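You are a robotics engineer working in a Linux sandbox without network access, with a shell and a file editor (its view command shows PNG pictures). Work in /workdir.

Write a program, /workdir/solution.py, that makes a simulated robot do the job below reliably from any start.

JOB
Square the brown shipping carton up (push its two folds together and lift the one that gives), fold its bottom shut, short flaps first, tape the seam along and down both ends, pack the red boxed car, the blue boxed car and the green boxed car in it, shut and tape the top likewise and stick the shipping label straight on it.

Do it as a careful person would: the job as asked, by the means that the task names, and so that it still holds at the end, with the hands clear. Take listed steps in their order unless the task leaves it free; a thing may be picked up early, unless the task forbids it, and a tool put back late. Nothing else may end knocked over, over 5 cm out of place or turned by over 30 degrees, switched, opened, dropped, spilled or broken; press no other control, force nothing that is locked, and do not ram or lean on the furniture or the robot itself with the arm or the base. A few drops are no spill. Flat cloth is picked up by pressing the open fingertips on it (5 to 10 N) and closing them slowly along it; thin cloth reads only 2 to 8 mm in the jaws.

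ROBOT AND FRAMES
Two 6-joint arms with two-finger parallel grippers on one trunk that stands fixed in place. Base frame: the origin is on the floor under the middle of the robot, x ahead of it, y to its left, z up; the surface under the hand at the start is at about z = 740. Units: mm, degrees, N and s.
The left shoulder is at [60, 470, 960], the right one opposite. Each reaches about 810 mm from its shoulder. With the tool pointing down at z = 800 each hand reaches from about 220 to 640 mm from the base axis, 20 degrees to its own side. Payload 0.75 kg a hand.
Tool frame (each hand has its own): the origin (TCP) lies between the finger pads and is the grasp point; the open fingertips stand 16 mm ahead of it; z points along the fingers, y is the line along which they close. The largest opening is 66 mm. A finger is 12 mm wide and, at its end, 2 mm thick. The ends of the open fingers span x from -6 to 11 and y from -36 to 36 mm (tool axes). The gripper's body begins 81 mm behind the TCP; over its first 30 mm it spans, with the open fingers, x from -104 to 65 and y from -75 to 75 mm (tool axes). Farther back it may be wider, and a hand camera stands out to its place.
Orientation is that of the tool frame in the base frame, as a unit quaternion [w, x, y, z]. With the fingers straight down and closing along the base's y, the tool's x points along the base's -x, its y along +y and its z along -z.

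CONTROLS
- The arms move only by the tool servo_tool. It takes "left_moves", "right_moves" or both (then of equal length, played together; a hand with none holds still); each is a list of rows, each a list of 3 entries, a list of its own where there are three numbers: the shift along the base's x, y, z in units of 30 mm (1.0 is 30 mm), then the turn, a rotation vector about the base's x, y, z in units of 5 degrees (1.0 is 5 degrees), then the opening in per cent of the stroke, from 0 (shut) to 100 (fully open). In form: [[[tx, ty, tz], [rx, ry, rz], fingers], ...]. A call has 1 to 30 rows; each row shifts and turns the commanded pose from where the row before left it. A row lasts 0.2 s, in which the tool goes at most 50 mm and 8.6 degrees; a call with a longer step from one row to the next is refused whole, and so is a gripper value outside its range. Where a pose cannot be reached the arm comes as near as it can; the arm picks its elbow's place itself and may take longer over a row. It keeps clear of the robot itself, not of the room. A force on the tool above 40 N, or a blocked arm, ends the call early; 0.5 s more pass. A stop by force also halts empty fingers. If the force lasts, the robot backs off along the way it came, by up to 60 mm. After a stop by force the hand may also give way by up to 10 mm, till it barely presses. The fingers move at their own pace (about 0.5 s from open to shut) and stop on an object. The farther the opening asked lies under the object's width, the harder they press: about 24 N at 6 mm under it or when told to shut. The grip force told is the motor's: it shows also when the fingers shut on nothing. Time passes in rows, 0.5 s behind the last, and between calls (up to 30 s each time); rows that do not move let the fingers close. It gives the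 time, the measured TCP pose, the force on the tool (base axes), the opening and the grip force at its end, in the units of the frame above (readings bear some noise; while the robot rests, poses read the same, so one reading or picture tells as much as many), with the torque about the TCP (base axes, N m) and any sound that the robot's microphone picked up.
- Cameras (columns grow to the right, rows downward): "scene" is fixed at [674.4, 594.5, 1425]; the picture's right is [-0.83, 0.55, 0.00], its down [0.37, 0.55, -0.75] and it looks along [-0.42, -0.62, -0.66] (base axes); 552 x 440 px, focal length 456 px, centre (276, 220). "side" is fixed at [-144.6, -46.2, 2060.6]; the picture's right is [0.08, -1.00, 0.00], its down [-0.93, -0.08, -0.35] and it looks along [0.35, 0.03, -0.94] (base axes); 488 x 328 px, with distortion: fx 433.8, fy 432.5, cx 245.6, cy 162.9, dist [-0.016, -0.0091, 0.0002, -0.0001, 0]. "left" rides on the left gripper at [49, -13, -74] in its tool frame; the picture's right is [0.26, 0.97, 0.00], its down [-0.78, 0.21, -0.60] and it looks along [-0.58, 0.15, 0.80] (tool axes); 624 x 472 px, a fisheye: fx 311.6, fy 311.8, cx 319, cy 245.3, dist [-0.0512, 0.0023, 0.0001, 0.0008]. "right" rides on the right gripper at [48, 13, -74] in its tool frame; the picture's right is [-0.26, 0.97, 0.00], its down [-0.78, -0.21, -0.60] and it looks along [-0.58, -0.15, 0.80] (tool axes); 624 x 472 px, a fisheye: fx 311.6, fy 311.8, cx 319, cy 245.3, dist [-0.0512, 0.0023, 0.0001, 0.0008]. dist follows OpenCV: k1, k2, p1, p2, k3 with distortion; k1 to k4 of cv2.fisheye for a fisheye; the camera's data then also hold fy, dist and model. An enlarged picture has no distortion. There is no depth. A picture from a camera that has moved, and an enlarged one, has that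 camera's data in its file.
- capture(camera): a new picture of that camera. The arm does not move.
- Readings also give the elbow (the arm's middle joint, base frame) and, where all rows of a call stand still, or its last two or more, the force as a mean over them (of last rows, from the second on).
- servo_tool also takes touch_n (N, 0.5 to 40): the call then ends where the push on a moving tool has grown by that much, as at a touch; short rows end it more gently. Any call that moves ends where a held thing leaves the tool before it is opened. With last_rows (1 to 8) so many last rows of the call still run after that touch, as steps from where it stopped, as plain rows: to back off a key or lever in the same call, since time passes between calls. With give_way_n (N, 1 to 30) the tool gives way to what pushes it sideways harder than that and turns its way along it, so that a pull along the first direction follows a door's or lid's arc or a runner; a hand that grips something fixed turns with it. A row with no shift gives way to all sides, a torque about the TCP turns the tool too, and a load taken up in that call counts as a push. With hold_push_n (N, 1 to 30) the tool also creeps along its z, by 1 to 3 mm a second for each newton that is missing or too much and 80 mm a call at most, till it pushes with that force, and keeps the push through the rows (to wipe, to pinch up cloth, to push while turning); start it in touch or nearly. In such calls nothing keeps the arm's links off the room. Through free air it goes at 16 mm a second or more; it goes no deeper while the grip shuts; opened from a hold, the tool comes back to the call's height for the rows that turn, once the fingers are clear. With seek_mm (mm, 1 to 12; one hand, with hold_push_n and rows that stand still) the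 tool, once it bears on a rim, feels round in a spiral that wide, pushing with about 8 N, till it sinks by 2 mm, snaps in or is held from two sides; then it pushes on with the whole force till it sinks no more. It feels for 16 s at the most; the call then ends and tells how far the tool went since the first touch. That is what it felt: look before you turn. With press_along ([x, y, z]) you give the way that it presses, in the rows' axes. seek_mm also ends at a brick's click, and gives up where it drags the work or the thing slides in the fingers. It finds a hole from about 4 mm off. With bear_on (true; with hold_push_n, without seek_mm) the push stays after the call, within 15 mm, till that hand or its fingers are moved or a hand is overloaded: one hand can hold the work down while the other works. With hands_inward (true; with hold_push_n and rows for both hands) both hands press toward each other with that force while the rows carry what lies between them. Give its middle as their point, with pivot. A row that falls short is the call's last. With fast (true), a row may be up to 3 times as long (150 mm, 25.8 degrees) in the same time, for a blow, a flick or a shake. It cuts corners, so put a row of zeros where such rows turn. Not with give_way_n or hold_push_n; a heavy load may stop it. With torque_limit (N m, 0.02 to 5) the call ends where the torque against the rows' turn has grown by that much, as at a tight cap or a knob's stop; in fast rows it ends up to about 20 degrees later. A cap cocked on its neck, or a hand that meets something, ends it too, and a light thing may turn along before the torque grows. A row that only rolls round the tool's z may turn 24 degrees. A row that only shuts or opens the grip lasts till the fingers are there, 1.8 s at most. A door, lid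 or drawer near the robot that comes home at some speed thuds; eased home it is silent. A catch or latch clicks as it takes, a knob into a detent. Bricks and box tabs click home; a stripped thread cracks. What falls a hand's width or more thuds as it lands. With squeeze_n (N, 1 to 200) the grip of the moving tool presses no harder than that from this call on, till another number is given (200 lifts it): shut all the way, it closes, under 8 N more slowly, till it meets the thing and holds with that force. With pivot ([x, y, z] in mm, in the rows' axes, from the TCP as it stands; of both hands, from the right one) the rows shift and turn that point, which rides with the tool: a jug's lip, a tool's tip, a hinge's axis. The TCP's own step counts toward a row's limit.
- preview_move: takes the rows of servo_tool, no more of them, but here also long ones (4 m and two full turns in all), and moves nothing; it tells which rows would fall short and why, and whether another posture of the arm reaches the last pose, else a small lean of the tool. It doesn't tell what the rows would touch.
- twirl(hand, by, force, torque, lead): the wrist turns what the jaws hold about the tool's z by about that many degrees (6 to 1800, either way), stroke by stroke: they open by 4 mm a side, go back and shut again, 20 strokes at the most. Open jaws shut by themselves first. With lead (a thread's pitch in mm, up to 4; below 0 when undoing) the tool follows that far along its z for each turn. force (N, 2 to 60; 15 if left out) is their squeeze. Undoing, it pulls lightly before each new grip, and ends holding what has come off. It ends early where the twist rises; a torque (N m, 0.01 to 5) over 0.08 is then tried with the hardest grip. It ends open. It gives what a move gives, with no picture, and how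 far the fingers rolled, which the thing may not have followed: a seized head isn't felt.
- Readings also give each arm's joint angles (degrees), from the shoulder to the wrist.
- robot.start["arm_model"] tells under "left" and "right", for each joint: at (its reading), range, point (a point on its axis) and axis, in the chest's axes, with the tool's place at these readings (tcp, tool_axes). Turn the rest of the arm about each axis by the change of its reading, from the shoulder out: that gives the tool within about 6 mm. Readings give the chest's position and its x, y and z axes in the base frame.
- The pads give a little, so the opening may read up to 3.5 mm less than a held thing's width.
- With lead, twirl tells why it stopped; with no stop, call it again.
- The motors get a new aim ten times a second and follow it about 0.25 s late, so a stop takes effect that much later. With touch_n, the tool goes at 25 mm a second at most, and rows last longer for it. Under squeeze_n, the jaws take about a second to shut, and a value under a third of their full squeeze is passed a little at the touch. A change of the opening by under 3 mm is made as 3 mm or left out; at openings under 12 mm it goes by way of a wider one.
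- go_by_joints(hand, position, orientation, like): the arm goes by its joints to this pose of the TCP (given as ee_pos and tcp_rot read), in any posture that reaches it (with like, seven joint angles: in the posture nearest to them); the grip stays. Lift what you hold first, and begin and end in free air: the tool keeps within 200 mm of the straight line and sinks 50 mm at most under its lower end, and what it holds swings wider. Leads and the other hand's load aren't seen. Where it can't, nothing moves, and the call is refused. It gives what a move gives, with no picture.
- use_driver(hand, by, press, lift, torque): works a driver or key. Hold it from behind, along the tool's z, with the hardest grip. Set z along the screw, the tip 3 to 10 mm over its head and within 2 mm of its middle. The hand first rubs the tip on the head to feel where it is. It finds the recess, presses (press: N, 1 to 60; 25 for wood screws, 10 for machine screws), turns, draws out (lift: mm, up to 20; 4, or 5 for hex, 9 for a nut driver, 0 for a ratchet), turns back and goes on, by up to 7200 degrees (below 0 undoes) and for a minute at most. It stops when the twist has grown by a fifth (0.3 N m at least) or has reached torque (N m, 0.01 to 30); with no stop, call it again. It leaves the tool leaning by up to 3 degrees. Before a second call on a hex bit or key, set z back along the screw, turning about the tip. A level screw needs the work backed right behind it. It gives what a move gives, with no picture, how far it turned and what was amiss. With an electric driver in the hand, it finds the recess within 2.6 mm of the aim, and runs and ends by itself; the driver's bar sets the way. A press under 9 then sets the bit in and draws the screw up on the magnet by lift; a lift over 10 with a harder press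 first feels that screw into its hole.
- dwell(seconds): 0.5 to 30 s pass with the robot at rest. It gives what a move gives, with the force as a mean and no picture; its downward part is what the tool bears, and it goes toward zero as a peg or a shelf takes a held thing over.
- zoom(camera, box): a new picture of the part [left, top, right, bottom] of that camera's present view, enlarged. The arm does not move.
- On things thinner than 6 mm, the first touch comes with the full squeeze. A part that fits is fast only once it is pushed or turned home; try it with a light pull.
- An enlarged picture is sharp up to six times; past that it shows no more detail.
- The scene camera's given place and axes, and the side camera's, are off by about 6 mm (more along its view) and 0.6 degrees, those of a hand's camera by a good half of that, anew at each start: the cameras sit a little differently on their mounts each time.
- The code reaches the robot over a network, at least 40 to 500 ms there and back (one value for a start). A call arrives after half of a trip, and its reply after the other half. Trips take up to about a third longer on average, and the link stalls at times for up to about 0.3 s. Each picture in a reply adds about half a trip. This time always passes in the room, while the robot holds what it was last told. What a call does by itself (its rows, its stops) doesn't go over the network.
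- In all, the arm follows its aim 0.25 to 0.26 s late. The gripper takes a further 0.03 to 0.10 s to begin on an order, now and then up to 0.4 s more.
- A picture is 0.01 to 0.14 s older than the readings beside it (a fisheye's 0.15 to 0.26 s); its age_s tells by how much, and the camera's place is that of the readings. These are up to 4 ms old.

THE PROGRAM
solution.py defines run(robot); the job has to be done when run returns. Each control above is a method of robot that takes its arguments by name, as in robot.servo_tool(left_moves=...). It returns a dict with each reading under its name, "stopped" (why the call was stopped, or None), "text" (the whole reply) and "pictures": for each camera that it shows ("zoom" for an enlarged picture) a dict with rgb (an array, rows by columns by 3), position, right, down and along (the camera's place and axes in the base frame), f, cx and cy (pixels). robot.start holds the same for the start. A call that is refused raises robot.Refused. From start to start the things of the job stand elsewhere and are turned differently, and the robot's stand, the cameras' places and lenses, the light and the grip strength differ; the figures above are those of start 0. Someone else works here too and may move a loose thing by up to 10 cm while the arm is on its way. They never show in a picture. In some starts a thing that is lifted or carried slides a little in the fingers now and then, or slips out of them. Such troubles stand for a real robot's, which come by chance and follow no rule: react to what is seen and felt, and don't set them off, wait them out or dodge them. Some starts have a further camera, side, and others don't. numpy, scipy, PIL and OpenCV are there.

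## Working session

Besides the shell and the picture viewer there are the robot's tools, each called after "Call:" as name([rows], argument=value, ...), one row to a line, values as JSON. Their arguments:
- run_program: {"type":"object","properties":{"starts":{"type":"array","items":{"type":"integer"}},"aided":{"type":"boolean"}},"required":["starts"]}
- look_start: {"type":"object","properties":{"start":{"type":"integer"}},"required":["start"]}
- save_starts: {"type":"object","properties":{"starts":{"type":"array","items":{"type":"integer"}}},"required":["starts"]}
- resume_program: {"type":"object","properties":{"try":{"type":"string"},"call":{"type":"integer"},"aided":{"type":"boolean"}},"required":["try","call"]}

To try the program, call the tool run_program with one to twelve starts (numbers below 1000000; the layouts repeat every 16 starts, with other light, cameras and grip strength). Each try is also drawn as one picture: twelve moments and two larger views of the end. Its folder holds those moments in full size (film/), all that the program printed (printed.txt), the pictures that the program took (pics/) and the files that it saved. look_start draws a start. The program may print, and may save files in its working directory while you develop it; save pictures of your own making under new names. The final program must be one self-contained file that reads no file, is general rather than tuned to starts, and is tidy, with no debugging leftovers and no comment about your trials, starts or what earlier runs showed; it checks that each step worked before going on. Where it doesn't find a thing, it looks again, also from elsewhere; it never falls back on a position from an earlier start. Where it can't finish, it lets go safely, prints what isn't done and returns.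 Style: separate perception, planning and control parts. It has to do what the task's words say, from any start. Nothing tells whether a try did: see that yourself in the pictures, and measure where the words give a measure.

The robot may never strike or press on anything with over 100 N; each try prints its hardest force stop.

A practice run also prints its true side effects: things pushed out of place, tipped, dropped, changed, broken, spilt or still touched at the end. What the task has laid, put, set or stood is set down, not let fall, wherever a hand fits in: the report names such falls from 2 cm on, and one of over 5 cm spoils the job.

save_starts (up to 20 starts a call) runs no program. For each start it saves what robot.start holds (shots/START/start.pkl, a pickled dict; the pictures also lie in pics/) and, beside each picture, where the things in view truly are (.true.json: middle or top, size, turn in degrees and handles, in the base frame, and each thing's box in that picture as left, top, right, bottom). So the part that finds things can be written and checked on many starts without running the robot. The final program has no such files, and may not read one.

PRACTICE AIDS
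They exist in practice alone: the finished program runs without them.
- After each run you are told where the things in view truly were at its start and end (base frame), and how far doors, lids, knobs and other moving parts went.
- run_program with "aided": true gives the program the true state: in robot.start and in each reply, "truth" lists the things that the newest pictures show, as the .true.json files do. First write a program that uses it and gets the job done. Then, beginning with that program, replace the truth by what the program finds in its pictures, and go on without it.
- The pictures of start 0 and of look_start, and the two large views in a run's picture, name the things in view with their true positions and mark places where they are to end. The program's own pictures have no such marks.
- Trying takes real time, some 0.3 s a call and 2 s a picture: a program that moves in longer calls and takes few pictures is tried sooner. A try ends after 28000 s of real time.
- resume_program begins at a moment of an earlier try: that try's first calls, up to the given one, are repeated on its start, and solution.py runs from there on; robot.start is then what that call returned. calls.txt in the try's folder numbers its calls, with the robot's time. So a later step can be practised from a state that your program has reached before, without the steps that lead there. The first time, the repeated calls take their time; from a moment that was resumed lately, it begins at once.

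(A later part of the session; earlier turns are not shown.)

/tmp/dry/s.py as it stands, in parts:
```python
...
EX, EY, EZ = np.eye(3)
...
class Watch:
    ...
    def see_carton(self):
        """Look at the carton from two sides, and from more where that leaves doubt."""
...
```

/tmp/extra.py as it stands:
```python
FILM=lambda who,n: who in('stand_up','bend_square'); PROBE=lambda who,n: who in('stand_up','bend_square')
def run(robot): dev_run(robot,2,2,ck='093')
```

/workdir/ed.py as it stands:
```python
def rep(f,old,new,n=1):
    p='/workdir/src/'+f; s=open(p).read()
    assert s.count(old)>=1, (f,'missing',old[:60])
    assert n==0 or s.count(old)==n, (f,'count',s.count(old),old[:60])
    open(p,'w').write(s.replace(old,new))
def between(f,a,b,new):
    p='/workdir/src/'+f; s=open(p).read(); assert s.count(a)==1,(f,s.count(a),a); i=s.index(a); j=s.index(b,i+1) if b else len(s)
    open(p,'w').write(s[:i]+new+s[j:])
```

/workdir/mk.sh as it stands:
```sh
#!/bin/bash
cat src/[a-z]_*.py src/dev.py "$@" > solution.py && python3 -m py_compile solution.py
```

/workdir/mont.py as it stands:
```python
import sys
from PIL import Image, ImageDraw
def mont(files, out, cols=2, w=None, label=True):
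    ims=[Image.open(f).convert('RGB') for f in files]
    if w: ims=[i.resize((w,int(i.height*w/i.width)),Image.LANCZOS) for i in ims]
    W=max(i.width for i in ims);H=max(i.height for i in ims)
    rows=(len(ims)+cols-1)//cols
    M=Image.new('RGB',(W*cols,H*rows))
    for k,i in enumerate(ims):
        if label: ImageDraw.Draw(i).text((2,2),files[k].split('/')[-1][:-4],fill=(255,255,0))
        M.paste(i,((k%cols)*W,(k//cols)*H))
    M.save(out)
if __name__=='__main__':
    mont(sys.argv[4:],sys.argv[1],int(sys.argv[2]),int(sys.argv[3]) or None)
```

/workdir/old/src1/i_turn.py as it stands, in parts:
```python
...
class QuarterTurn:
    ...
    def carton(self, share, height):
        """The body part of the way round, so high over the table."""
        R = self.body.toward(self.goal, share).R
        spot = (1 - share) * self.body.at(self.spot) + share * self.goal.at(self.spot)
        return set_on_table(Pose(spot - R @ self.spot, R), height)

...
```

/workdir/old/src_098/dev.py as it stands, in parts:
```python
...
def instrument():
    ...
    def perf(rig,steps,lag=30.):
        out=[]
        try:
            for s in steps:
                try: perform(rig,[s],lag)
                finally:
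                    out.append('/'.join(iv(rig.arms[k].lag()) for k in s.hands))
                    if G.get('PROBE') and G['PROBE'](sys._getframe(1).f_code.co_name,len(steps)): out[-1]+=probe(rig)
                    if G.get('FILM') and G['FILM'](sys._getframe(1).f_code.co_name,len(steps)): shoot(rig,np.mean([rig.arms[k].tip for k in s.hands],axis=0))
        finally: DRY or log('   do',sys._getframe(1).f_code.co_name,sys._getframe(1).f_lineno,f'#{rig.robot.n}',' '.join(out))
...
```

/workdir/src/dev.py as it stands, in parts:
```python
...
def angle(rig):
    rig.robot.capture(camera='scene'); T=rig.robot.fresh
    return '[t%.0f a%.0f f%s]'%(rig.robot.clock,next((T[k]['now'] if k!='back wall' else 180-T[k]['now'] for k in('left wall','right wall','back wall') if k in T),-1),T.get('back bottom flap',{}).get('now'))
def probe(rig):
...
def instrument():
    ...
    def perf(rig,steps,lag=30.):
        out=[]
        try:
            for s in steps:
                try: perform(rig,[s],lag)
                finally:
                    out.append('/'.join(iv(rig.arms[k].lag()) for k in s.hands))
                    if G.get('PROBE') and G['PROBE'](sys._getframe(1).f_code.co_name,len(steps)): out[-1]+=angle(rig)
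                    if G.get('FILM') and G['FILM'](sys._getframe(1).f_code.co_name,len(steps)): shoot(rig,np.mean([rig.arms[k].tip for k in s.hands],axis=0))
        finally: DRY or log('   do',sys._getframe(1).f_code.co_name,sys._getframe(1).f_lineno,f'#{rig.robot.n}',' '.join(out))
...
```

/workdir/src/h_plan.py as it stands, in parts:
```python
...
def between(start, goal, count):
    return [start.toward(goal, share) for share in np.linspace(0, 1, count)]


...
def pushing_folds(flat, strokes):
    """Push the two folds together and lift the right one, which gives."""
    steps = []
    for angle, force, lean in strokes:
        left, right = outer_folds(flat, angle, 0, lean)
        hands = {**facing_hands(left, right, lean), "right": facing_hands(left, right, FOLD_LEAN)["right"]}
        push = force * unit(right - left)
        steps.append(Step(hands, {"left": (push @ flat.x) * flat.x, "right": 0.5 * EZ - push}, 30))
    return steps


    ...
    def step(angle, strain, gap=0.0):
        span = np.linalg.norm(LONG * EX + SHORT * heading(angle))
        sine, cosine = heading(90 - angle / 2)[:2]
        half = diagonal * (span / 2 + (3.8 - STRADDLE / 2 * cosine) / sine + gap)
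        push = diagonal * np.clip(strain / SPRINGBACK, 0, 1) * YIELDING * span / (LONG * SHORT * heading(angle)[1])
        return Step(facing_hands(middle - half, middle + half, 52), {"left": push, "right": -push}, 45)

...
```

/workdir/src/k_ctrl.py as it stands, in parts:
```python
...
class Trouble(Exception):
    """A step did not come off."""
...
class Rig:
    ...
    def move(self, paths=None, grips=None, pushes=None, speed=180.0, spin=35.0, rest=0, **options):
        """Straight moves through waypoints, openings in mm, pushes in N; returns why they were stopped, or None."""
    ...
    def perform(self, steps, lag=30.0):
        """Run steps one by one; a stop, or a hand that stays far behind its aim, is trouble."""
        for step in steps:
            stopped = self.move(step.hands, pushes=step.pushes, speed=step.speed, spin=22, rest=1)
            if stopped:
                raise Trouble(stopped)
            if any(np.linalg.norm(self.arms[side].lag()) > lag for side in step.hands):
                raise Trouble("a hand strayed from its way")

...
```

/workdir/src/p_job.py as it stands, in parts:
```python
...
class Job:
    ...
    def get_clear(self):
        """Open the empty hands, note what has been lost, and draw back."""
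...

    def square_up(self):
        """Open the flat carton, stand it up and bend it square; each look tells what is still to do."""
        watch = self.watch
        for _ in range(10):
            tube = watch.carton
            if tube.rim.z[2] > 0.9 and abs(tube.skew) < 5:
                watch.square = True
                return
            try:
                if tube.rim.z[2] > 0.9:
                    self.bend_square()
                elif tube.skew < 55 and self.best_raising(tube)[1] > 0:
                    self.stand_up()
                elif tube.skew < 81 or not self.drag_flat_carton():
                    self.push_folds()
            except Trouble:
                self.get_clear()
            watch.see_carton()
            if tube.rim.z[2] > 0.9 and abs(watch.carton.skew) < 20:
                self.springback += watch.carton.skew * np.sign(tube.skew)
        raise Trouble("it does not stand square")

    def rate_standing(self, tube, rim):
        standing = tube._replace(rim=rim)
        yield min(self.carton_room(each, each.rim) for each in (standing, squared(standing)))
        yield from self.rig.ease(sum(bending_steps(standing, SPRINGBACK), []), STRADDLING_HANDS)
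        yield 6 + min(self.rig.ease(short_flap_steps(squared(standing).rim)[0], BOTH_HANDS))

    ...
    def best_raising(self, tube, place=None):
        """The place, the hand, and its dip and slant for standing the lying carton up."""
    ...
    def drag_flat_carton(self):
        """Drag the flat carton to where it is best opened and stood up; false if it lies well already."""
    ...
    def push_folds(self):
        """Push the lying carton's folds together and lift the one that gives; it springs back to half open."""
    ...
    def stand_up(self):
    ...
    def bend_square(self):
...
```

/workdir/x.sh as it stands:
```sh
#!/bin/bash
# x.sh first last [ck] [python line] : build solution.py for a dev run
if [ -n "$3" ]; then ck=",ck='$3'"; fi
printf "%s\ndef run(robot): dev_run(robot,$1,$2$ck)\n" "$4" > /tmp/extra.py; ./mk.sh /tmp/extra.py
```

```bash
cd /workdir && d=runs/$(ls runs | tail -1); cut -c1-520 $d/log.txt | sed -n '2,14p;46,85p'
```

```text
  chose drag_flat_carton (385,-50,749)-82 9
  fit carton_stayed card 0073l,0074r (373,-35,746)-105 d [-0.3  1.   0.5] a0.84 
   do drag_flat_carton 2289 #84 (1,0,1)/(1,0,-1) (1,-1,-3)/(0,0,-4) (0,-1,-2)/(-1,0,-4) (0,-1,-2)/(-1,0,-5) (0,2,-1)/(-9,4,-6) (2,2,-2)/(-10,3,-5) (2,3,-1)/(-10,2,-6) (1,3,-2)/(-9,2,-5) (0,2,-2)/(-7,-2,-6) (0,0,1)/(0,0,0)
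  carton 0086l,0088r (336,-54,746)-80 d (4,3,0) (0,0,0,0) skew88 a0.89 | lw=2 err(4,-69) 1
  chose drag_flat_carton (390,-51,749)-81 14
  fit carton_stayed card 0092l,0093r (336,-56,746)-80 d [-0.9  2.7  0.4] a0.55 
  chose push_folds (378,21,740)-81 8
   do push_folds 2303 #95 (0,0,0)/(0,0,1) (1,0,1)/(1,-2,-1)
   do push_folds 2305 #100 (1,-2,-1)/(0,1,-2) (0,-2,-1)/(-1,1,-2)
   do push_folds 2310 #101 (-1,0,-1)/(-1,0,2)
  TROUBLE 107 a hand strayed from its way @ run:2914 square_up:2229 push_folds:2312 perf:2836 perform:1678
   do push_folds 2312 #107 (-1,-4,0)/(1,2,-1) (-3,0,-1)/(-2,1,-3) (6,20,-11)/(17,-28,-5)
  carton 0111l,0113r (340,-75,746)-77 d (3,-16,0) (0,0,0,0) skew88 a0.83 | lw=2 err(8,-71) 1
  chose best_place (373,-32,920)-96 20
  fit carton_stayed card 0228l,0229r (374,-29,920)-96 d [1.  2.6 0.1] a0.80 
   do bend_square 2343 #233 (-1,-1,0)/(0,1,1)[t424 a62 f1.1] (-2,-1,-1)/(-1,1,0)[t427 a62 f1.1]
    ! 236 servo_tool stopped in row 2 (right hand): the held thing left the tool; the commanded pose is now the measured one []
  TROUBLE 236 stopped in row 2 (right hand): the held thing left the tool; the commanded pose is now the measured one @ run:2914 square_up:2225 bend_square:2345 perf:2836 perform:1676
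   do bend_square 2345 #237 (-4,-2,-1)/(-3,3,0)[t429 a67 f1.1] (0,0,0)/(0,0,0)[t431 a83 f1.1]
  carton 0241l,0243r (372,-29,920)-95 d (-1,3,0) (0,0,0,0) skew31 a0.77 | bbf=1.1 btf=1.2 lw=61.9 err(-15,-33) 1
  chose best_place (372,-29,920)-95 20
  fit carton_stayed card 0249l,0250r (374,-29,920)-95 d [ 2.1 -0.1  0.2] a0.84 
   do bend_square 2343 #254 (0,0,0)/(0,0,0)[t454 a62 f1.1] (-2,1,-3)/(-2,1,-1)[t457 a62 f1.1]
    ! 259 servo_tool stopped in row 3 (left hand): the held thing left the tool; the commanded pose is now the measured one []
  TROUBLE 259 stopped in row 3 (left hand): the held thing left the tool; the commanded pose is now the measured one @ run:2914 square_up:2225 bend_square:2345 perf:2836 perform:1676
   do bend_square 2345 #260 (-3,1,-3)/(-3,1,-1)[t459 a72 f1.1] (-3,0,-4)/(-2,1,-3)[t461 a84 f1.1] (0,0,0)/(0,0,0)[t463 a98 f1.1]
  carton 0264l,0266r (375,-30,920)-96 d (3,-1,0) (0,0,0,0) skew29 a0.75 | bbf=1.1 lw=63.4 err(-14,-32) 1
  chose best_place (375,-30,920)-96 20
  fit carton_stayed card 0271l,0272r (377,-30,920)-95 d [ 1.9 -0.1  0.5] a0.84 
   do bend_square 2343 #276 (0,-1,0)/(0,1,0)[t484 a63 f1.1] (0,-1,-3)/(-1,1,-1)[t487 a63 f1.1]
    ! 281 servo_tool stopped in row 3 (left hand): the held thing left the tool; the commanded pose is now the measured one []
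  TROUBLE 281 stopped in row 3 (left hand): the held thing left the tool; the commanded pose is now the measured one @ run:2914 square_up:2225 bend_square:2345 perf:2836 perform:1676
   do bend_square 2345 #282 (-2,-2,-3)/(-4,4,-1)[t488 a69 f1.0] (-2,-1,-3)/(-3,2,-1)[t490 a83 f1.0] (0,0,0)/(0,0,0)[t492 a98 f1.0]
  carton 0286l,0288r (376,-27,920)-96 d (1,3,0) (0,0,0,0) skew27 a0.78 | bbf=1 lw=65.4 err(-12,-30) 2
  chose best_place (376,-27,920)-96 20
  fit carton_stayed card 0293l,0294r (378,-27,920)-96 d [ 1.7 -0.3  0.1] a0.83 
   do bend_square 2343 #298 (0,-1,1)/(-1,1,0)[t514 a65 f1.0] (-1,-1,-1)/(-1,1,-1)[t516 a65 f1.0]
   do bend_square 2345 #318 (-2,-2,-1)/(-3,3,-1)[t518 a71 f1.0] (0,-1,-2)/(-2,0,-2)[t519 a86 f1.0] (-2,-1,-2)/(0,-1,-3)[t521 a100 f1.0] (-2,1,-3)/(1,-2,-3)[t523 a114 f1.0] (-2,0,-4)/(2,-3,-3)[t525 a127 f1.0] (-2,-1,-4)/(-3,1,-2)[t527 a135 f1.0] (0,2,-5)/(1,-3,-4)[t529 a121 f1.0] (0,3,-4)/(0,-2,-4)[t531 a109 f1.0] (0,3,-6)/(-1,-1,-4)[t533 a96 f1.0] (-1,2,-6)/(-1,-1,-6)[t536 a93 f1.0]
  carton 0320l,0322r (384,-27,920)-107 d (7,0,0) (0,0,0,0) skew-1 a0.86 | bbf=1 lw=92.7 err(0,3) 2
  TROUBLE 322 it does not stand square @ _run_module_as_main:203 _run_code:88 <module>:74 run:2914 square_up:2235
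GAVE UP Trouble('it does not stand square')
```

```bash
cd /workdir && d=runs/102_start3; python3 mont.py m.png 4 420 $(ls $d/f[0-9][0-9]scene.png | sed -n '2,11p;32,33p')
```

```text
(no output)
```

View /workdir/m.png

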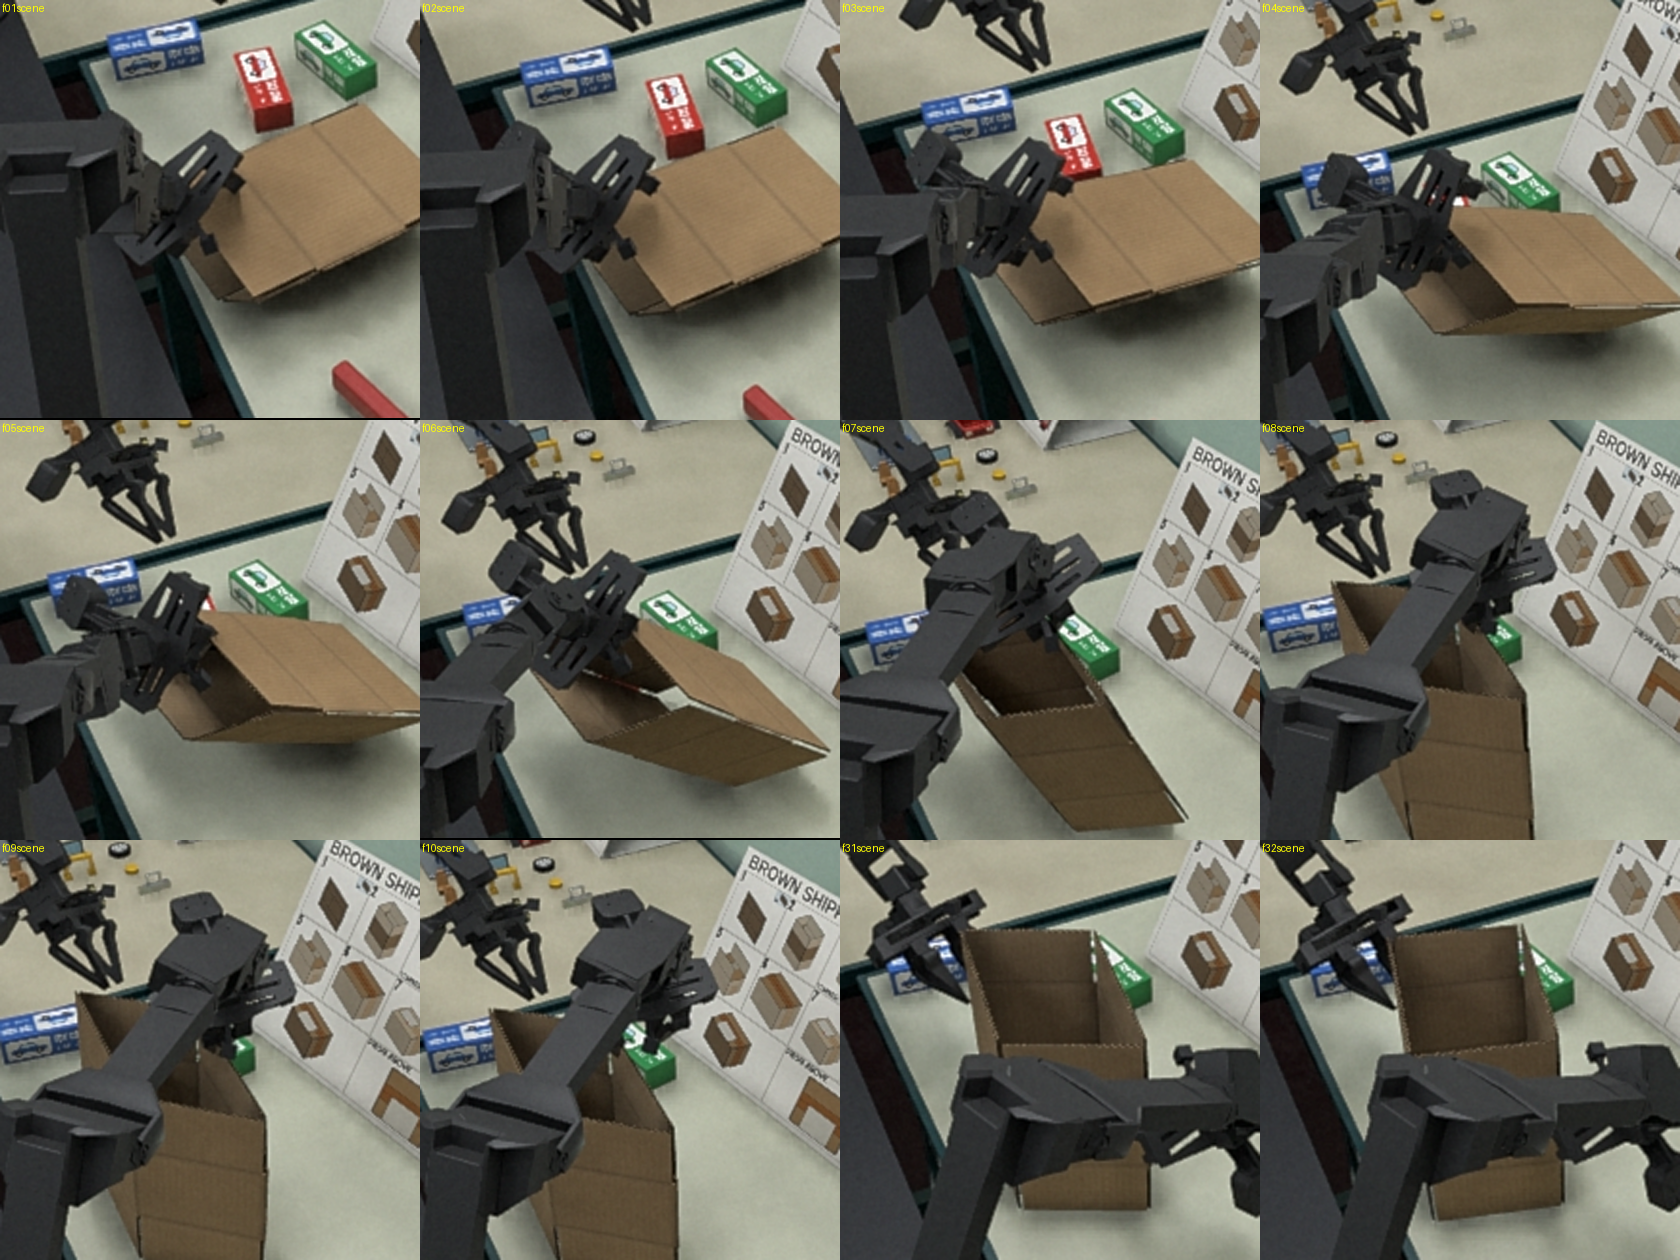

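```bash
cd /workdir && cat > /tmp/e.py <<'EOF'
from ed import *
rep('k_ctrl.py','''            stopped = self.move(step.hands, pushes=step.pushes, speed=step.speed, spin=22, rest=1)
            if stopped:
''','''            loose = all(arm.grip > 10 and not len(arm.burden) for arm in map(self.arms.get, step.hands))
            for _ in range(4):
                stopped = self.move(step.hands, pushes=step.pushes, speed=step.speed, spin=22, rest=1)
                if not (stopped and loose and "left the tool" in stopped):
                    break
            if stopped:
''')
rep('k_ctrl.py','''"""Run steps one by one; a stop, or a hand that stays far behind its aim, is trouble."""''','''"""Run steps one by one; a stop, or a hand that stays far behind its aim, is trouble.

        Open fingers hold nothing, so it is no trouble where the robot stops because a thing has left them."""''')
rep('h_plan.py','{"left": (push @ flat.x) * flat.x, "right": 0.5 * EZ - push}','{"left": (push @ flat.x) * flat.x - force / 5 * EZ, "right": 0.5 * EZ - push}')
between('p_job.py','    def square_up(self):','    def rate_standing(','''    def square_up(self):
        """Open the flat carton, stand it up and bend it square; each look tells what is still to do."""
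        watch = self.watch
        for _ in range(14):
            tube = watch.carton
            try:
                if tube.rim.z[2] > 0.9:
                    self.bend_square()
                elif tube.skew < 55 and self.best_raising(tube)[1] > 0:
                    self.stand_up()
                elif tube.skew < 81 or not self.drag_flat_carton():
                    self.push_folds()
            except Trouble:
                self.get_clear()
            watch.see_carton()
            if watch.carton.rim.z[2] > 0.9 and abs(watch.carton.skew) < 5:
                watch.square = True
                return
            if tube.rim.z[2] > 0.9 and abs(watch.carton.skew) < 20:
                self.springback += watch.carton.skew * np.sign(tube.skew)
        raise Trouble("it does not stand square")

''')
rep('dev.py','out[-1]+=angle(rig)','out[-1]+=probe(rig)')
EOF
PYTHONPATH=. python3 /tmp/e.py; ./x.sh 2 2 093 "PROBE=lambda who,n: who in('stand_up',) or who=='push_folds' and n>4"
```

```text
(no output)
```

Call:
resume_program(try="093_start7", call=69, aided=true)

```text
start 7: the program ran to its end; ended at 417 s after 166 calls; force stops 0; side effects: none; picture: runs/103_start7/film.png
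truly, at the start (base frame, mm): brown shipping carton middle [497.0, 52.0, 742.0], turned -98.0 degrees; red boxed car middle [245.0, 134.0, 761.0], turned -101.0 degrees; brown shipping carton inside top [451.0, 59.0, 816.0], turned -98.0 degrees; blue boxed car middle [378.0, 247.0, 761.0], turned -83.0 degrees; green boxed car middle [567.0, 296.0, 761.0], turned 70.0 degrees; shipping label middle [592.0, -358.0, 815.0], turned -96.0 degrees; brown shipping carton back bottom flap middle [387.0, -78.0, 751.0], turned to 0.0 degrees (shut 90.0, open 0.0); brown shipping carton left bottom flap middle [416.0, 92.0, 748.0], turned to 0.0 degrees (shut 90.0, open 0.0); brown shipping carton back wall middle [476.0, -91.0, 751.0], turned to 178.0 degrees (shut 90.0, open 0.0); brown shipping carton front bottom flap middle [408.0, 65.0, 742.0], turned to 0.0 degrees (shut 90.0, open 0.0); brown shipping carton left wall middle [501.0, 80.0, 748.0], turned to 2.0 degrees (shut 90.0, open 0.0); brown shipping carton back top flap middle [566.0, -104.0, 751.0], turned to 0.0 degrees (shut 90.0, open 0.0); brown shipping carton left top flap middle [587.0, 67.0, 748.0], turned to 0.0 degrees (shut 90.0, open 0.0); brown shipping carton front top flap middle [587.0, 39.0, 742.0], turned to 0.0 degrees (shut 90.0, open 0.0); red tape gun middle [315.0, -392.0, 769.0], turned -68.0 degrees; carton leaflet middle [736.0, -24.0, 873.0], turned -88.0 degrees
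truly, at the end (base frame, mm): brown shipping carton middle [301.0, 29.0, 866.0], turned -113.0 degrees; red boxed car middle [245.0, 134.0, 761.0], turned -101.0 degrees; brown shipping carton inside top [370.0, 1.0, 914.0], turned -113.0 degrees; blue boxed car middle [378.0, 247.0, 761.0], turned -83.0 degrees; green boxed car middle [567.0, 296.0, 761.0], turned 70.0 degrees; shipping label middle [592.0, -358.0, 815.0], turned -96.0 degrees; brown shipping carton right bottom flap middle [331.0, -93.0, 953.0], turned to 0.2 degrees (shut 90.0, open 0.0); brown shipping carton front bottom flap middle [301.0, 29.0, 957.0], turned to 0.3 degrees (shut 90.0, open 0.0); brown shipping carton left bottom flap middle [409.0, 95.0, 953.0], turned to 0.0 degrees (shut 90.0, open 0.0); brown shipping carton back bottom flap middle [438.0, -27.0, 957.0], turned to 0.4 degrees (shut 90.0, open 0.0); brown shipping carton right wall middle [331.0, -93.0, 866.0], turned to 90.0 degrees (shut 90.0, open 0.0); brown shipping carton left wall middle [409.0, 95.0, 866.0], turned to 90.0 degrees (shut 90.0, open 0.0); brown shipping carton back wall middle [438.0, -27.0, 866.0], turned to 90.0 degrees (shut 90.0, open 0.0); brown shipping carton right top flap middle [331.0, -93.0, 780.0], turned to 0.2 degrees (shut 90.0, open 0.0); brown shipping carton left top flap middle [409.0, 95.0, 780.0], turned to 0.0 degrees (shut 90.0, open 0.0); brown shipping carton front top flap middle [301.0, 29.0, 776.0], turned to 0.8 degrees (shut 90.0, open 0.0)
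truly, parts that move: brown shipping carton back bottom flap turns from 90 (shut) to 0 (open) degrees: 0 at the start, -1 to 0.4 on the way, 0.4 at the end; brown shipping carton left bottom flap turns from 90 (shut) to 0 (open) degrees: 0 at the start, 0 to 0 on the way, 0 at the end; brown shipping carton back wall turns from 90 (shut) to 0 (open) degrees: 178 at the start, 45 to 178 on the way, 90 at the end; brown shipping carton front bottom flap turns from 90 (shut) to 0 (open) degrees: 0 at the start, 0 to 0.3 on the way, 0.3 at the end; brown shipping carton left wall turns from 90 (shut) to 0 (open) degrees: 2 at the start, 2 to 135 on the way, 90 at the end; brown shipping carton back top flap turns from 90 (shut) to 0 (open) degrees: 0 at the start, 0 to 0.8 on the way, 0.8 at the end; brown shipping carton left top flap turns from 90 (shut) to 0 (open) degrees: 0 at the start, 0 to 0 on the way, 0 at the end; brown shipping carton front top flap turns from 90 (shut) to 0 (open) degrees: 0 at the start, 0 to 1.4 on the way, 0.8 at the end
```

Call:
resume_program(try="093_start12", call=70, aided=true)

```text
start 12: the program ran to its end; ended at 324 s after 102 calls; force stops 0; side effects: none; picture: runs/104_start12/film.png
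truly, at the start (base frame, mm): brown shipping carton middle [374.0, -5.0, 742.0], turned -97.0 degrees; red boxed car middle [241.0, 247.0, 761.0], turned -84.0 degrees; brown shipping carton inside top [327.0, 0.0, 816.0], turned -97.0 degrees; blue boxed car middle [469.0, 177.0, 761.0], turned 89.0 degrees; green boxed car middle [442.0, 316.0, 761.0], turned 145.0 degrees; shipping label middle [527.0, -355.0, 815.0], turned -97.0 degrees; brown shipping carton back wall middle [357.0, -149.0, 751.0], turned to 178.0 degrees (shut 90.0, open 0.0); brown shipping carton back bottom flap middle [268.0, -139.0, 751.0], turned to 0.0 degrees (shut 90.0, open 0.0); brown shipping carton left wall middle [377.0, 22.0, 748.0], turned to 2.0 degrees (shut 90.0, open 0.0); brown shipping carton front bottom flap middle [284.0, 5.0, 742.0], turned to 0.0 degrees (shut 90.0, open 0.0); brown shipping carton back top flap middle [447.0, -159.0, 751.0], turned to 0.0 degrees (shut 90.0, open 0.0); brown shipping carton left bottom flap middle [292.0, 32.0, 748.0], turned to 0.0 degrees (shut 90.0, open 0.0); brown shipping carton front top flap middle [463.0, -15.0, 742.0], turned to 0.0 degrees (shut 90.0, open 0.0); brown shipping carton left top flap middle [463.0, 12.0, 748.0], turned to 0.0 degrees (shut 90.0, open 0.0); carton leaflet middle [668.0, 9.0, 873.0], turned -92.0 degrees; red tape gun middle [308.0, -381.0, 769.0], turned -66.0 degrees
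truly, at the end (base frame, mm): brown shipping carton middle [329.0, -61.0, 742.0], turned -96.0 degrees; red boxed car middle [241.0, 247.0, 761.0], turned -84.0 degrees; brown shipping carton inside top [283.0, -56.0, 816.0], turned -96.0 degrees; blue boxed car middle [469.0, 177.0, 761.0], turned 89.0 degrees; green boxed car middle [442.0, 316.0, 761.0], turned 145.0 degrees; shipping label middle [527.0, -355.0, 815.0], turned -97.0 degrees; brown shipping carton back top flap middle [406.0, -199.0, 812.0], turned to 0.3 degrees (shut 90.0, open 0.0); brown shipping carton back wall middle [316.0, -190.0, 812.0], turned to 152.9 degrees (shut 90.0, open 0.0); brown shipping carton left bottom flap middle [247.0, -17.0, 778.0], turned to 0.9 degrees (shut 90.0, open 0.0); brown shipping carton right top flap middle [398.0, -234.0, 775.0], turned to 0.3 degrees (shut 90.0, open 0.0); brown shipping carton back bottom flap middle [227.0, -180.0, 811.0], turned to 1.1 degrees (shut 90.0, open 0.0); brown shipping carton left top flap middle [419.0, -34.0, 778.0], turned to -0.0 degrees (shut 90.0, open 0.0); brown shipping carton left wall middle [333.0, -25.0, 778.0], turned to 27.1 degrees (shut 90.0, open 0.0); brown shipping carton front top flap middle [419.0, -70.0, 742.0], turned to 1.0 degrees (shut 90.0, open 0.0); brown shipping carton front bottom flap middle [240.0, -52.0, 742.0], turned to 0.6 degrees (shut 90.0, open 0.0); carton leaflet middle [668.0, 9.0, 873.0], turned -92.0 degrees
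truly, parts that move: brown shipping carton back wall turns from 90 (shut) to 0 (open) degrees: 178 at the start, 86.3 to 178 on the way, 152.9 at the end; brown shipping carton back bottom flap turns from 90 (shut) to 0 (open) degrees: 0 at the start, -1.5 to 2 on the way, 1.1 at the end; brown shipping carton left wall turns from 90 (shut) to 0 (open) degrees: 2 at the start, 2 to 93.7 on the way, 27.1 at the end; brown shipping carton front bottom flap turns from 90 (shut) to 0 (open) degrees: 0 at the start, -0.2 to 0.6 on the way, 0.6 at the end; brown shipping carton back top flap turns from 90 (shut) to 0 (open) degrees: 0 at the start, 0 to 0.3 on the way, 0.3 at the end; brown shipping carton left bottom flap turns from 90 (shut) to 0 (open) degrees: 0 at the start, 0 to 1 on the way, 0.9 at the end; brown shipping carton front top flap turns from 90 (shut) to 0 (open) degrees: 0 at the start, -1.1 to 1.2 on the way, 1 at the end; brown shipping carton left top flap turns from 90 (shut) to 0 (open) degrees: 0 at the start, 0 to 0 on the way, -0 at the end
```

```bash
cd /workdir && for d in $(ls runs | tail -2); do cut -c1-400 runs/$d/log.txt | grep -v "fit carton_stayed\|grip " | head -40; done
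```

```text
STAGE 2 squaring the carton up call 69 clock 150.0 cpu 1
  chose drag_flat_carton (473,-80,749)-90 14
   do drag_flat_carton 2295 #84 (-1,1,-1)/(0,-1,-1) (-1,0,-2)/(-1,0,-3) (-1,0,-1)/(-1,-1,-4) (0,0,-2)/(-1,0,-4) (6,4,0)/(-6,4,-5) (3,5,-2)/(-6,5,-3) (4,4,-1)/(-6,3,-4) (4,4,0)/(-6,3,-4) (0,3,-2)/(-5,-1,-5) (1,1,2)/(-2,0,0)
  carton 0086l,0088r (420,-79,746)-88 d (0,1,0) (0,0,0,0) skew88 a0.90 | lw=2 err(-4,-69) 1
  chose drag_flat_carton (474,-82,749)-88 10
  chose push_folds (472,-9,740)-88 8
   do push_folds 2309 #95 (0,1,0)/(0,0,-1) (1,1,-1)/(-1,-1,-2)
   do push_folds 2311 #100 (0,1,-2)/(0,1,-1) (1,-1,1)/(0,1,-1)
   do push_folds 2316 #101 (0,1,-2)/(0,0,1)
  TROUBLE 109 a hand strayed from its way @ run:2920 square_up:2232 push_folds:2318 perf:2842 perform:1684
   do push_folds 2318 #110 (-4,-4,0)/(-1,1,-1)[t205 a2 y-11,-12 tip-0 tw1] (-4,-1,-1)/(-4,0,-3)[t207 a2 y-11,-11 tip-0 tw0] (27,34,-2)/(11,-37,-6)[t208 a2 y-11,-32 tip-0 tw11]
  carton 0114l,0116r (417,-126,746)-79 d (-5,7,0) (0,0,0,0) skew88 a0.79 | lw=2 err(7,-73) 1
  chose drag_flat_carton (473,-80,749)-90 14
   do drag_flat_carton 2295 #131 (-1,-1,1)/(0,0,2) (-2,0,-4)/(-1,-1,-3) (-2,0,-3)/(-1,-1,-3) (-3,-2,-2)/(-1,-2,-4) (-8,-5,0)/(0,-6,-5) (-8,-5,-1)/(0,-6,-5) (-7,-5,-1)/(0,-5,-5) (-6,-5,-1)/(0,-5,-5) (1,5,-4)/(-4,-3,-6) (3,3,2)/(-1,0,0)
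  carton 0133l,0135r (421,-73,746)-90 d (2,7,0) (0,0,0,0) skew88 a0.88 | lw=2 err(-7,-70) 1
  chose drag_flat_carton (475,-76,749)-91 14
  chose push_folds (476,-4,740)-91 8
   do push_folds 2309 #142 (0,1,-1)/(1,-1,0) (1,1,-1)/(0,-1,-1)
   do push_folds 2311 #147 (2,-3,0)/(-1,0,-1) (1,-3,0)/(-2,0,-1)
   do push_folds 2316 #148 (-2,0,-2)/(-2,1,0)
   do push_folds 2318 #163 (-3,-4,0)/(0,1,0)[t270 a2 y-13,-13 tip-0 tw1] (-2,-2,-1)/(-2,-1,-1)[t272 a2 y-13,-11 tip0 tw0] (-2,-1,-1)/(-2,-1,0)[t273 a8 y-14,-13 tip-0 tw0] (-2,-1,0)/(-1,-1,1)[t275 a16 y-13,-13 tip-0 tw0] (-2,-1,0)/(-2,-1,0)[t277 a26 y-13,-13 tip-0 tw0] (-1,-2,0)/(-2,-1,-1)[t279 a36 y-13,-12 tip-0 tw0]
   do push_folds 2323 #167 (-1,-2,0)/(-2,0,0) (-1,-1,-1)/(-2,-1,-2) (1,1,-1)/(-2,0,-2) (1,2,0)/(-1,-2,-2)
   do push_folds 2325 #172 (1,2,-2)/(-2,-2,-3) (-1,-1,-1)/(-2,1,-2) (-1,1,1)/(-4,-1,0) (1,-1,0)/(-2,1,-1)
  carton 0174l,0176r (418,-55,797)-90 d (-4,-1,2) (0,0,0,0) skew42 a0.80 | lw=48.4 err(-8,-51) 2
  chose best_raising [(380,10,920)-92 left 35 25] 20
  chose best_raising [(380,10,920)-92 left 35 25] 20
   do stand_up 2333 #192 (0,1,1)[t340 a48 y-128,20 tip-0 tw55] (-1,1,-1)[t343 a48 y-90,20 tip-0 tw55] (1,1,2)[t345 a48 y-88,5 tip3 tw64] (1,1,2)[t347 a49 y-89,-34 tip13 tw70] (2,2,-1)[t350 a49 y-98,-91 tip29 tw87]
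   do stand_up 2335 #194 (3,4,-2)[t352 a49 y-103,-96 tip31 tw90]
   do stand_up 2339 #203 (1,2,3)[t356 a54 y-104,-73 tip43 tw89] (0,0,0)[t358 a54 y-103,-54 tip66 tw89] (0,1,-2)[t361 a54 y-104,-90 tip88 tw89] (1,2,-9)[t362 a54 y-103,-116 tip90 tw89]
   do stand_up 2341 #206 (1,3,0)[t366 a54 y-140,-118 tip90 tw90]
  carton 0208l,0210r (373,5,920)-92 d (-7,-5,0) (0,0,0,0) skew38 a0.80 | lw=53.5 err(-17,-45) 0
  chose best_place (373,5,920)-92 20
   do bend_square 2349 #219 (0,1,0)/(0,0,0) (1,1,0)/(-1,1,-1)
    ! 222 servo_tool stopped in row 3 (left hand): the held thing left the tool; the commanded pose is now the measured one []
   do bend_square 2351 #230 (0,-1,1)/(-3,4,-1) (-2,-3,1)/(-6,7,-1) (-1,2,-4)/(1,-4,-5) (-1,3,-6)/(0,-5,-9) (-2,3,-6)/(0,-4,-11) (-4,0,-6)/(-3,-1,-9) (-1,3,-6)/(2,-6,-9) (-1,2,-6)/(1,-4,-8) (-2,2,-7)/(0,-3,-8) (-1,3,-7)/(0,-4,-8)
  carton 0232l,0234r (372,6,920)-111 d (-1,1,0) (0,0,0,0) skew3 a0.87 | lw=90 err(-1,-1) 2
END call 235 clock 416.5 cpu 20
STAGE 2 squaring the carton up call 70 clock 148.3 cpu 1
  chose drag_flat_carton (364,-79,749)-97 6
  chose push_folds (373,-7,740)-97 6
   do push_folds 2309 #76 (0,1,1)/(-1,-1,-1) (0,1,-1)/(-1,-1,1)
   do push_folds 2311 #81 (-1,-2,-1)/(-1,0,-2) (-1,-2,-1)/(-1,0,-2)
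   do push_folds 2316 #82 (-1,-2,0)/(-1,1,0)
   do push_folds 2318 #97 (-4,-6,0)/(0,-1,0)[t172 a2 y-12,-17 tip-0 tw1] (-2,-1,-1)/(-2,-3,-1)[t173 a2 y-12,-16 tip0 tw0] (-1,1,0)/(-3,-1,-1)[t175 a8 y-12,-14 tip-0 tw0] (0,1,0)/(-3,0,0)[t176 a16 y-13,-15 tip-0 tw1] (0,1,0)/(-3,0,0)[t178 a25 y-12,-14 tip-0 tw1] (0,1,0)/(-2,0,-1)[t180 a36 y-12,-15 tip-0 tw1]
   do push_folds 2323 #101 (0,0,0)/(-3,1,0) (0,0,0)/(-4,-1,-1) (-1,0,0)/(-2,-3,-2) (-1,0,-1)/(-2,-4,-3)
   do push_folds 2325 #106 (-1,0,-1)/(-2,-3,-2) (-1,-2,0)/(-3,-1,0) (0,-1,2)/(-2,-2,2) (0,0,2)/(-3,-1,2)
  carton 0108l,0110r (313,-50,797)-96 d (-1,0,1) (0,0,0,0) skew42 a0.75 | lw=47.3 err(-14,-49) 1
  chose best_raising [(355,-25,920)-92 left 55 25] 9
  chose best_raising [(355,-25,920)-92 left 55 25] 9
   do stand_up 2333 #124 (1,0,1)[t237 a47 y-121,25 tip-0 tw35] (0,0,2)[t240 a45 y-95,24 tip-0 tw35] (-1,-1,5)[t241 a45 y-88,8 tip4 tw44] (0,1,3)[t244 a46 y-92,-37 tip14 tw60] (-2,0,1)[t246 a47 y-103,-97 tip29 tw87]
   do stand_up 2335 #126 (1,2,-3)[t248 a48 y-109,-99 tip31 tw89]
   do stand_up 2339 #135 (0,-1,4)[t251 a53 y-109,-91 tip43 tw89] (-3,-1,1)[t253 a53 y-109,-83 tip66 tw89] (-2,-1,0)[t255 a53 y-109,-102 tip89 tw89] (-4,1,-13)[t257 a52 y-108,-115 tip90 tw89]
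   do stand_up 2341 #138 (-2,1,0)[t261 a52 y-141,-115 tip90 tw90]
  carton 0140l,0142r (355,-35,920)-91 d (0,-10,0) (0,0,0,0) skew39 a0.79 | lw=52.2 err(-18,-46) 0
  chose best_place (355,-35,920)-91 17
   do bend_square 2349 #151 (-1,0,1)/(-1,0,0) (0,-1,0)/(0,-2,1)
    ! 153 servo_tool stopped in row 2 (left hand): the held thing left the tool; the commanded pose is now the measured one []
    ! 158 servo_tool stopped in row 3 (right hand): the arm was blocked (hand on something outside); the commanded pose is now the measured one []
  TROUBLE 158 stopped in row 3 (right hand): the arm was blocked (hand on something outside); the commanded pose is now the measured one @ run:2920 square_up:2228 bend_square:2351 perf:2842 perform:1682
   do bend_square 2351 #158 (-1,-2,0)/(-7,6,1) (-1,3,-5)/(3,-6,-6) (-1,2,-7)/(-1,-1,-6) (-2,2,-7)/(-2,-2,-7) (-10,-5,-7)/(-21,19,-7) (0,0,0)/(0,0,0)
  carton 0162l,0164r (415,-103,920)-63 d (-40,32,0) (0,0,0,0) skew69 a0.21 | bbf=1.2 ftf=-1 lbf=1 lw=16 err(-20,-56) 36
  carton 0162l,0164r (409,-99,920)-65 d (4,37,0) (0,0,0,0) skew71 a0.21 | bbf=1.2 ftf=-1 lbf=1 lw=16 err(-26,-51) 34
  carton 0162l,0164r,0166l,0168r (418,-102,920)-62 d (12,-16,0) (0,0,0,0) skew67 a0.13 | bbf=1.2 ftf=-1 lbf=1 lw=17 err(185,-78) 24
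  carton 0162l,0164r,0166l,0168r (418,-101,920)-62 d (13,-16,0) (0,0,0,0) skew66 a0.13 | bbf=1.2 ftf=-1 lbf=1 lw=17 err(185,-78) 24
  carton 0162l,0164r,0166l,0168r,0170l (418,-145,920)-71 d (13,-9,0) (0,0,0,0) skew39 a0.07 | bbf=1.1 ftf=1 lw=27.1 err(136,-87) 26
  carton 0162l,0164r,0166l,0168r,0170l (421,-145,920)-70 d (15,-10,0) (0,0,0,0) skew39 a0.08 | bbf=1.1 ftf=1 lw=27.1 err(139,-87) 26
  TROUBLE 172 the carton is not found as expected @ _run_code:88 <module>:74 run:2920 square_up:2235 see_carton:1992
GAVE UP Trouble('the carton is not found as expected')
```

```bash
cd /workdir && wc -l src/*.py && cat x.sh && ls runs | tail -8
```

```text
   247 src/a_geom.py
    80 src/b_cam.py
   208 src/c_perc.py
   269 src/d_shape.py
   176 src/dev.py
   158 src/f_space.py
    61 src/g_post.py
   474 src/h_plan.py
   328 src/k_ctrl.py
   207 src/m_look.py
   710 src/p_job.py
  2918 total
#!/bin/bash
# x.sh first last [ck] [python line] : build solution.py for a dev run
if [ -n "$3" ]; then ck=",ck='$3'"; fi
printf "%s\ndef run(robot): dev_run(robot,$1,$2$ck)\n" "$4" > /tmp/extra.py; ./mk.sh /tmp/extra.py
097_start7
098_start7
099_start7
100_start3
101_start3
102_start3
103_start7
104_start12
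```

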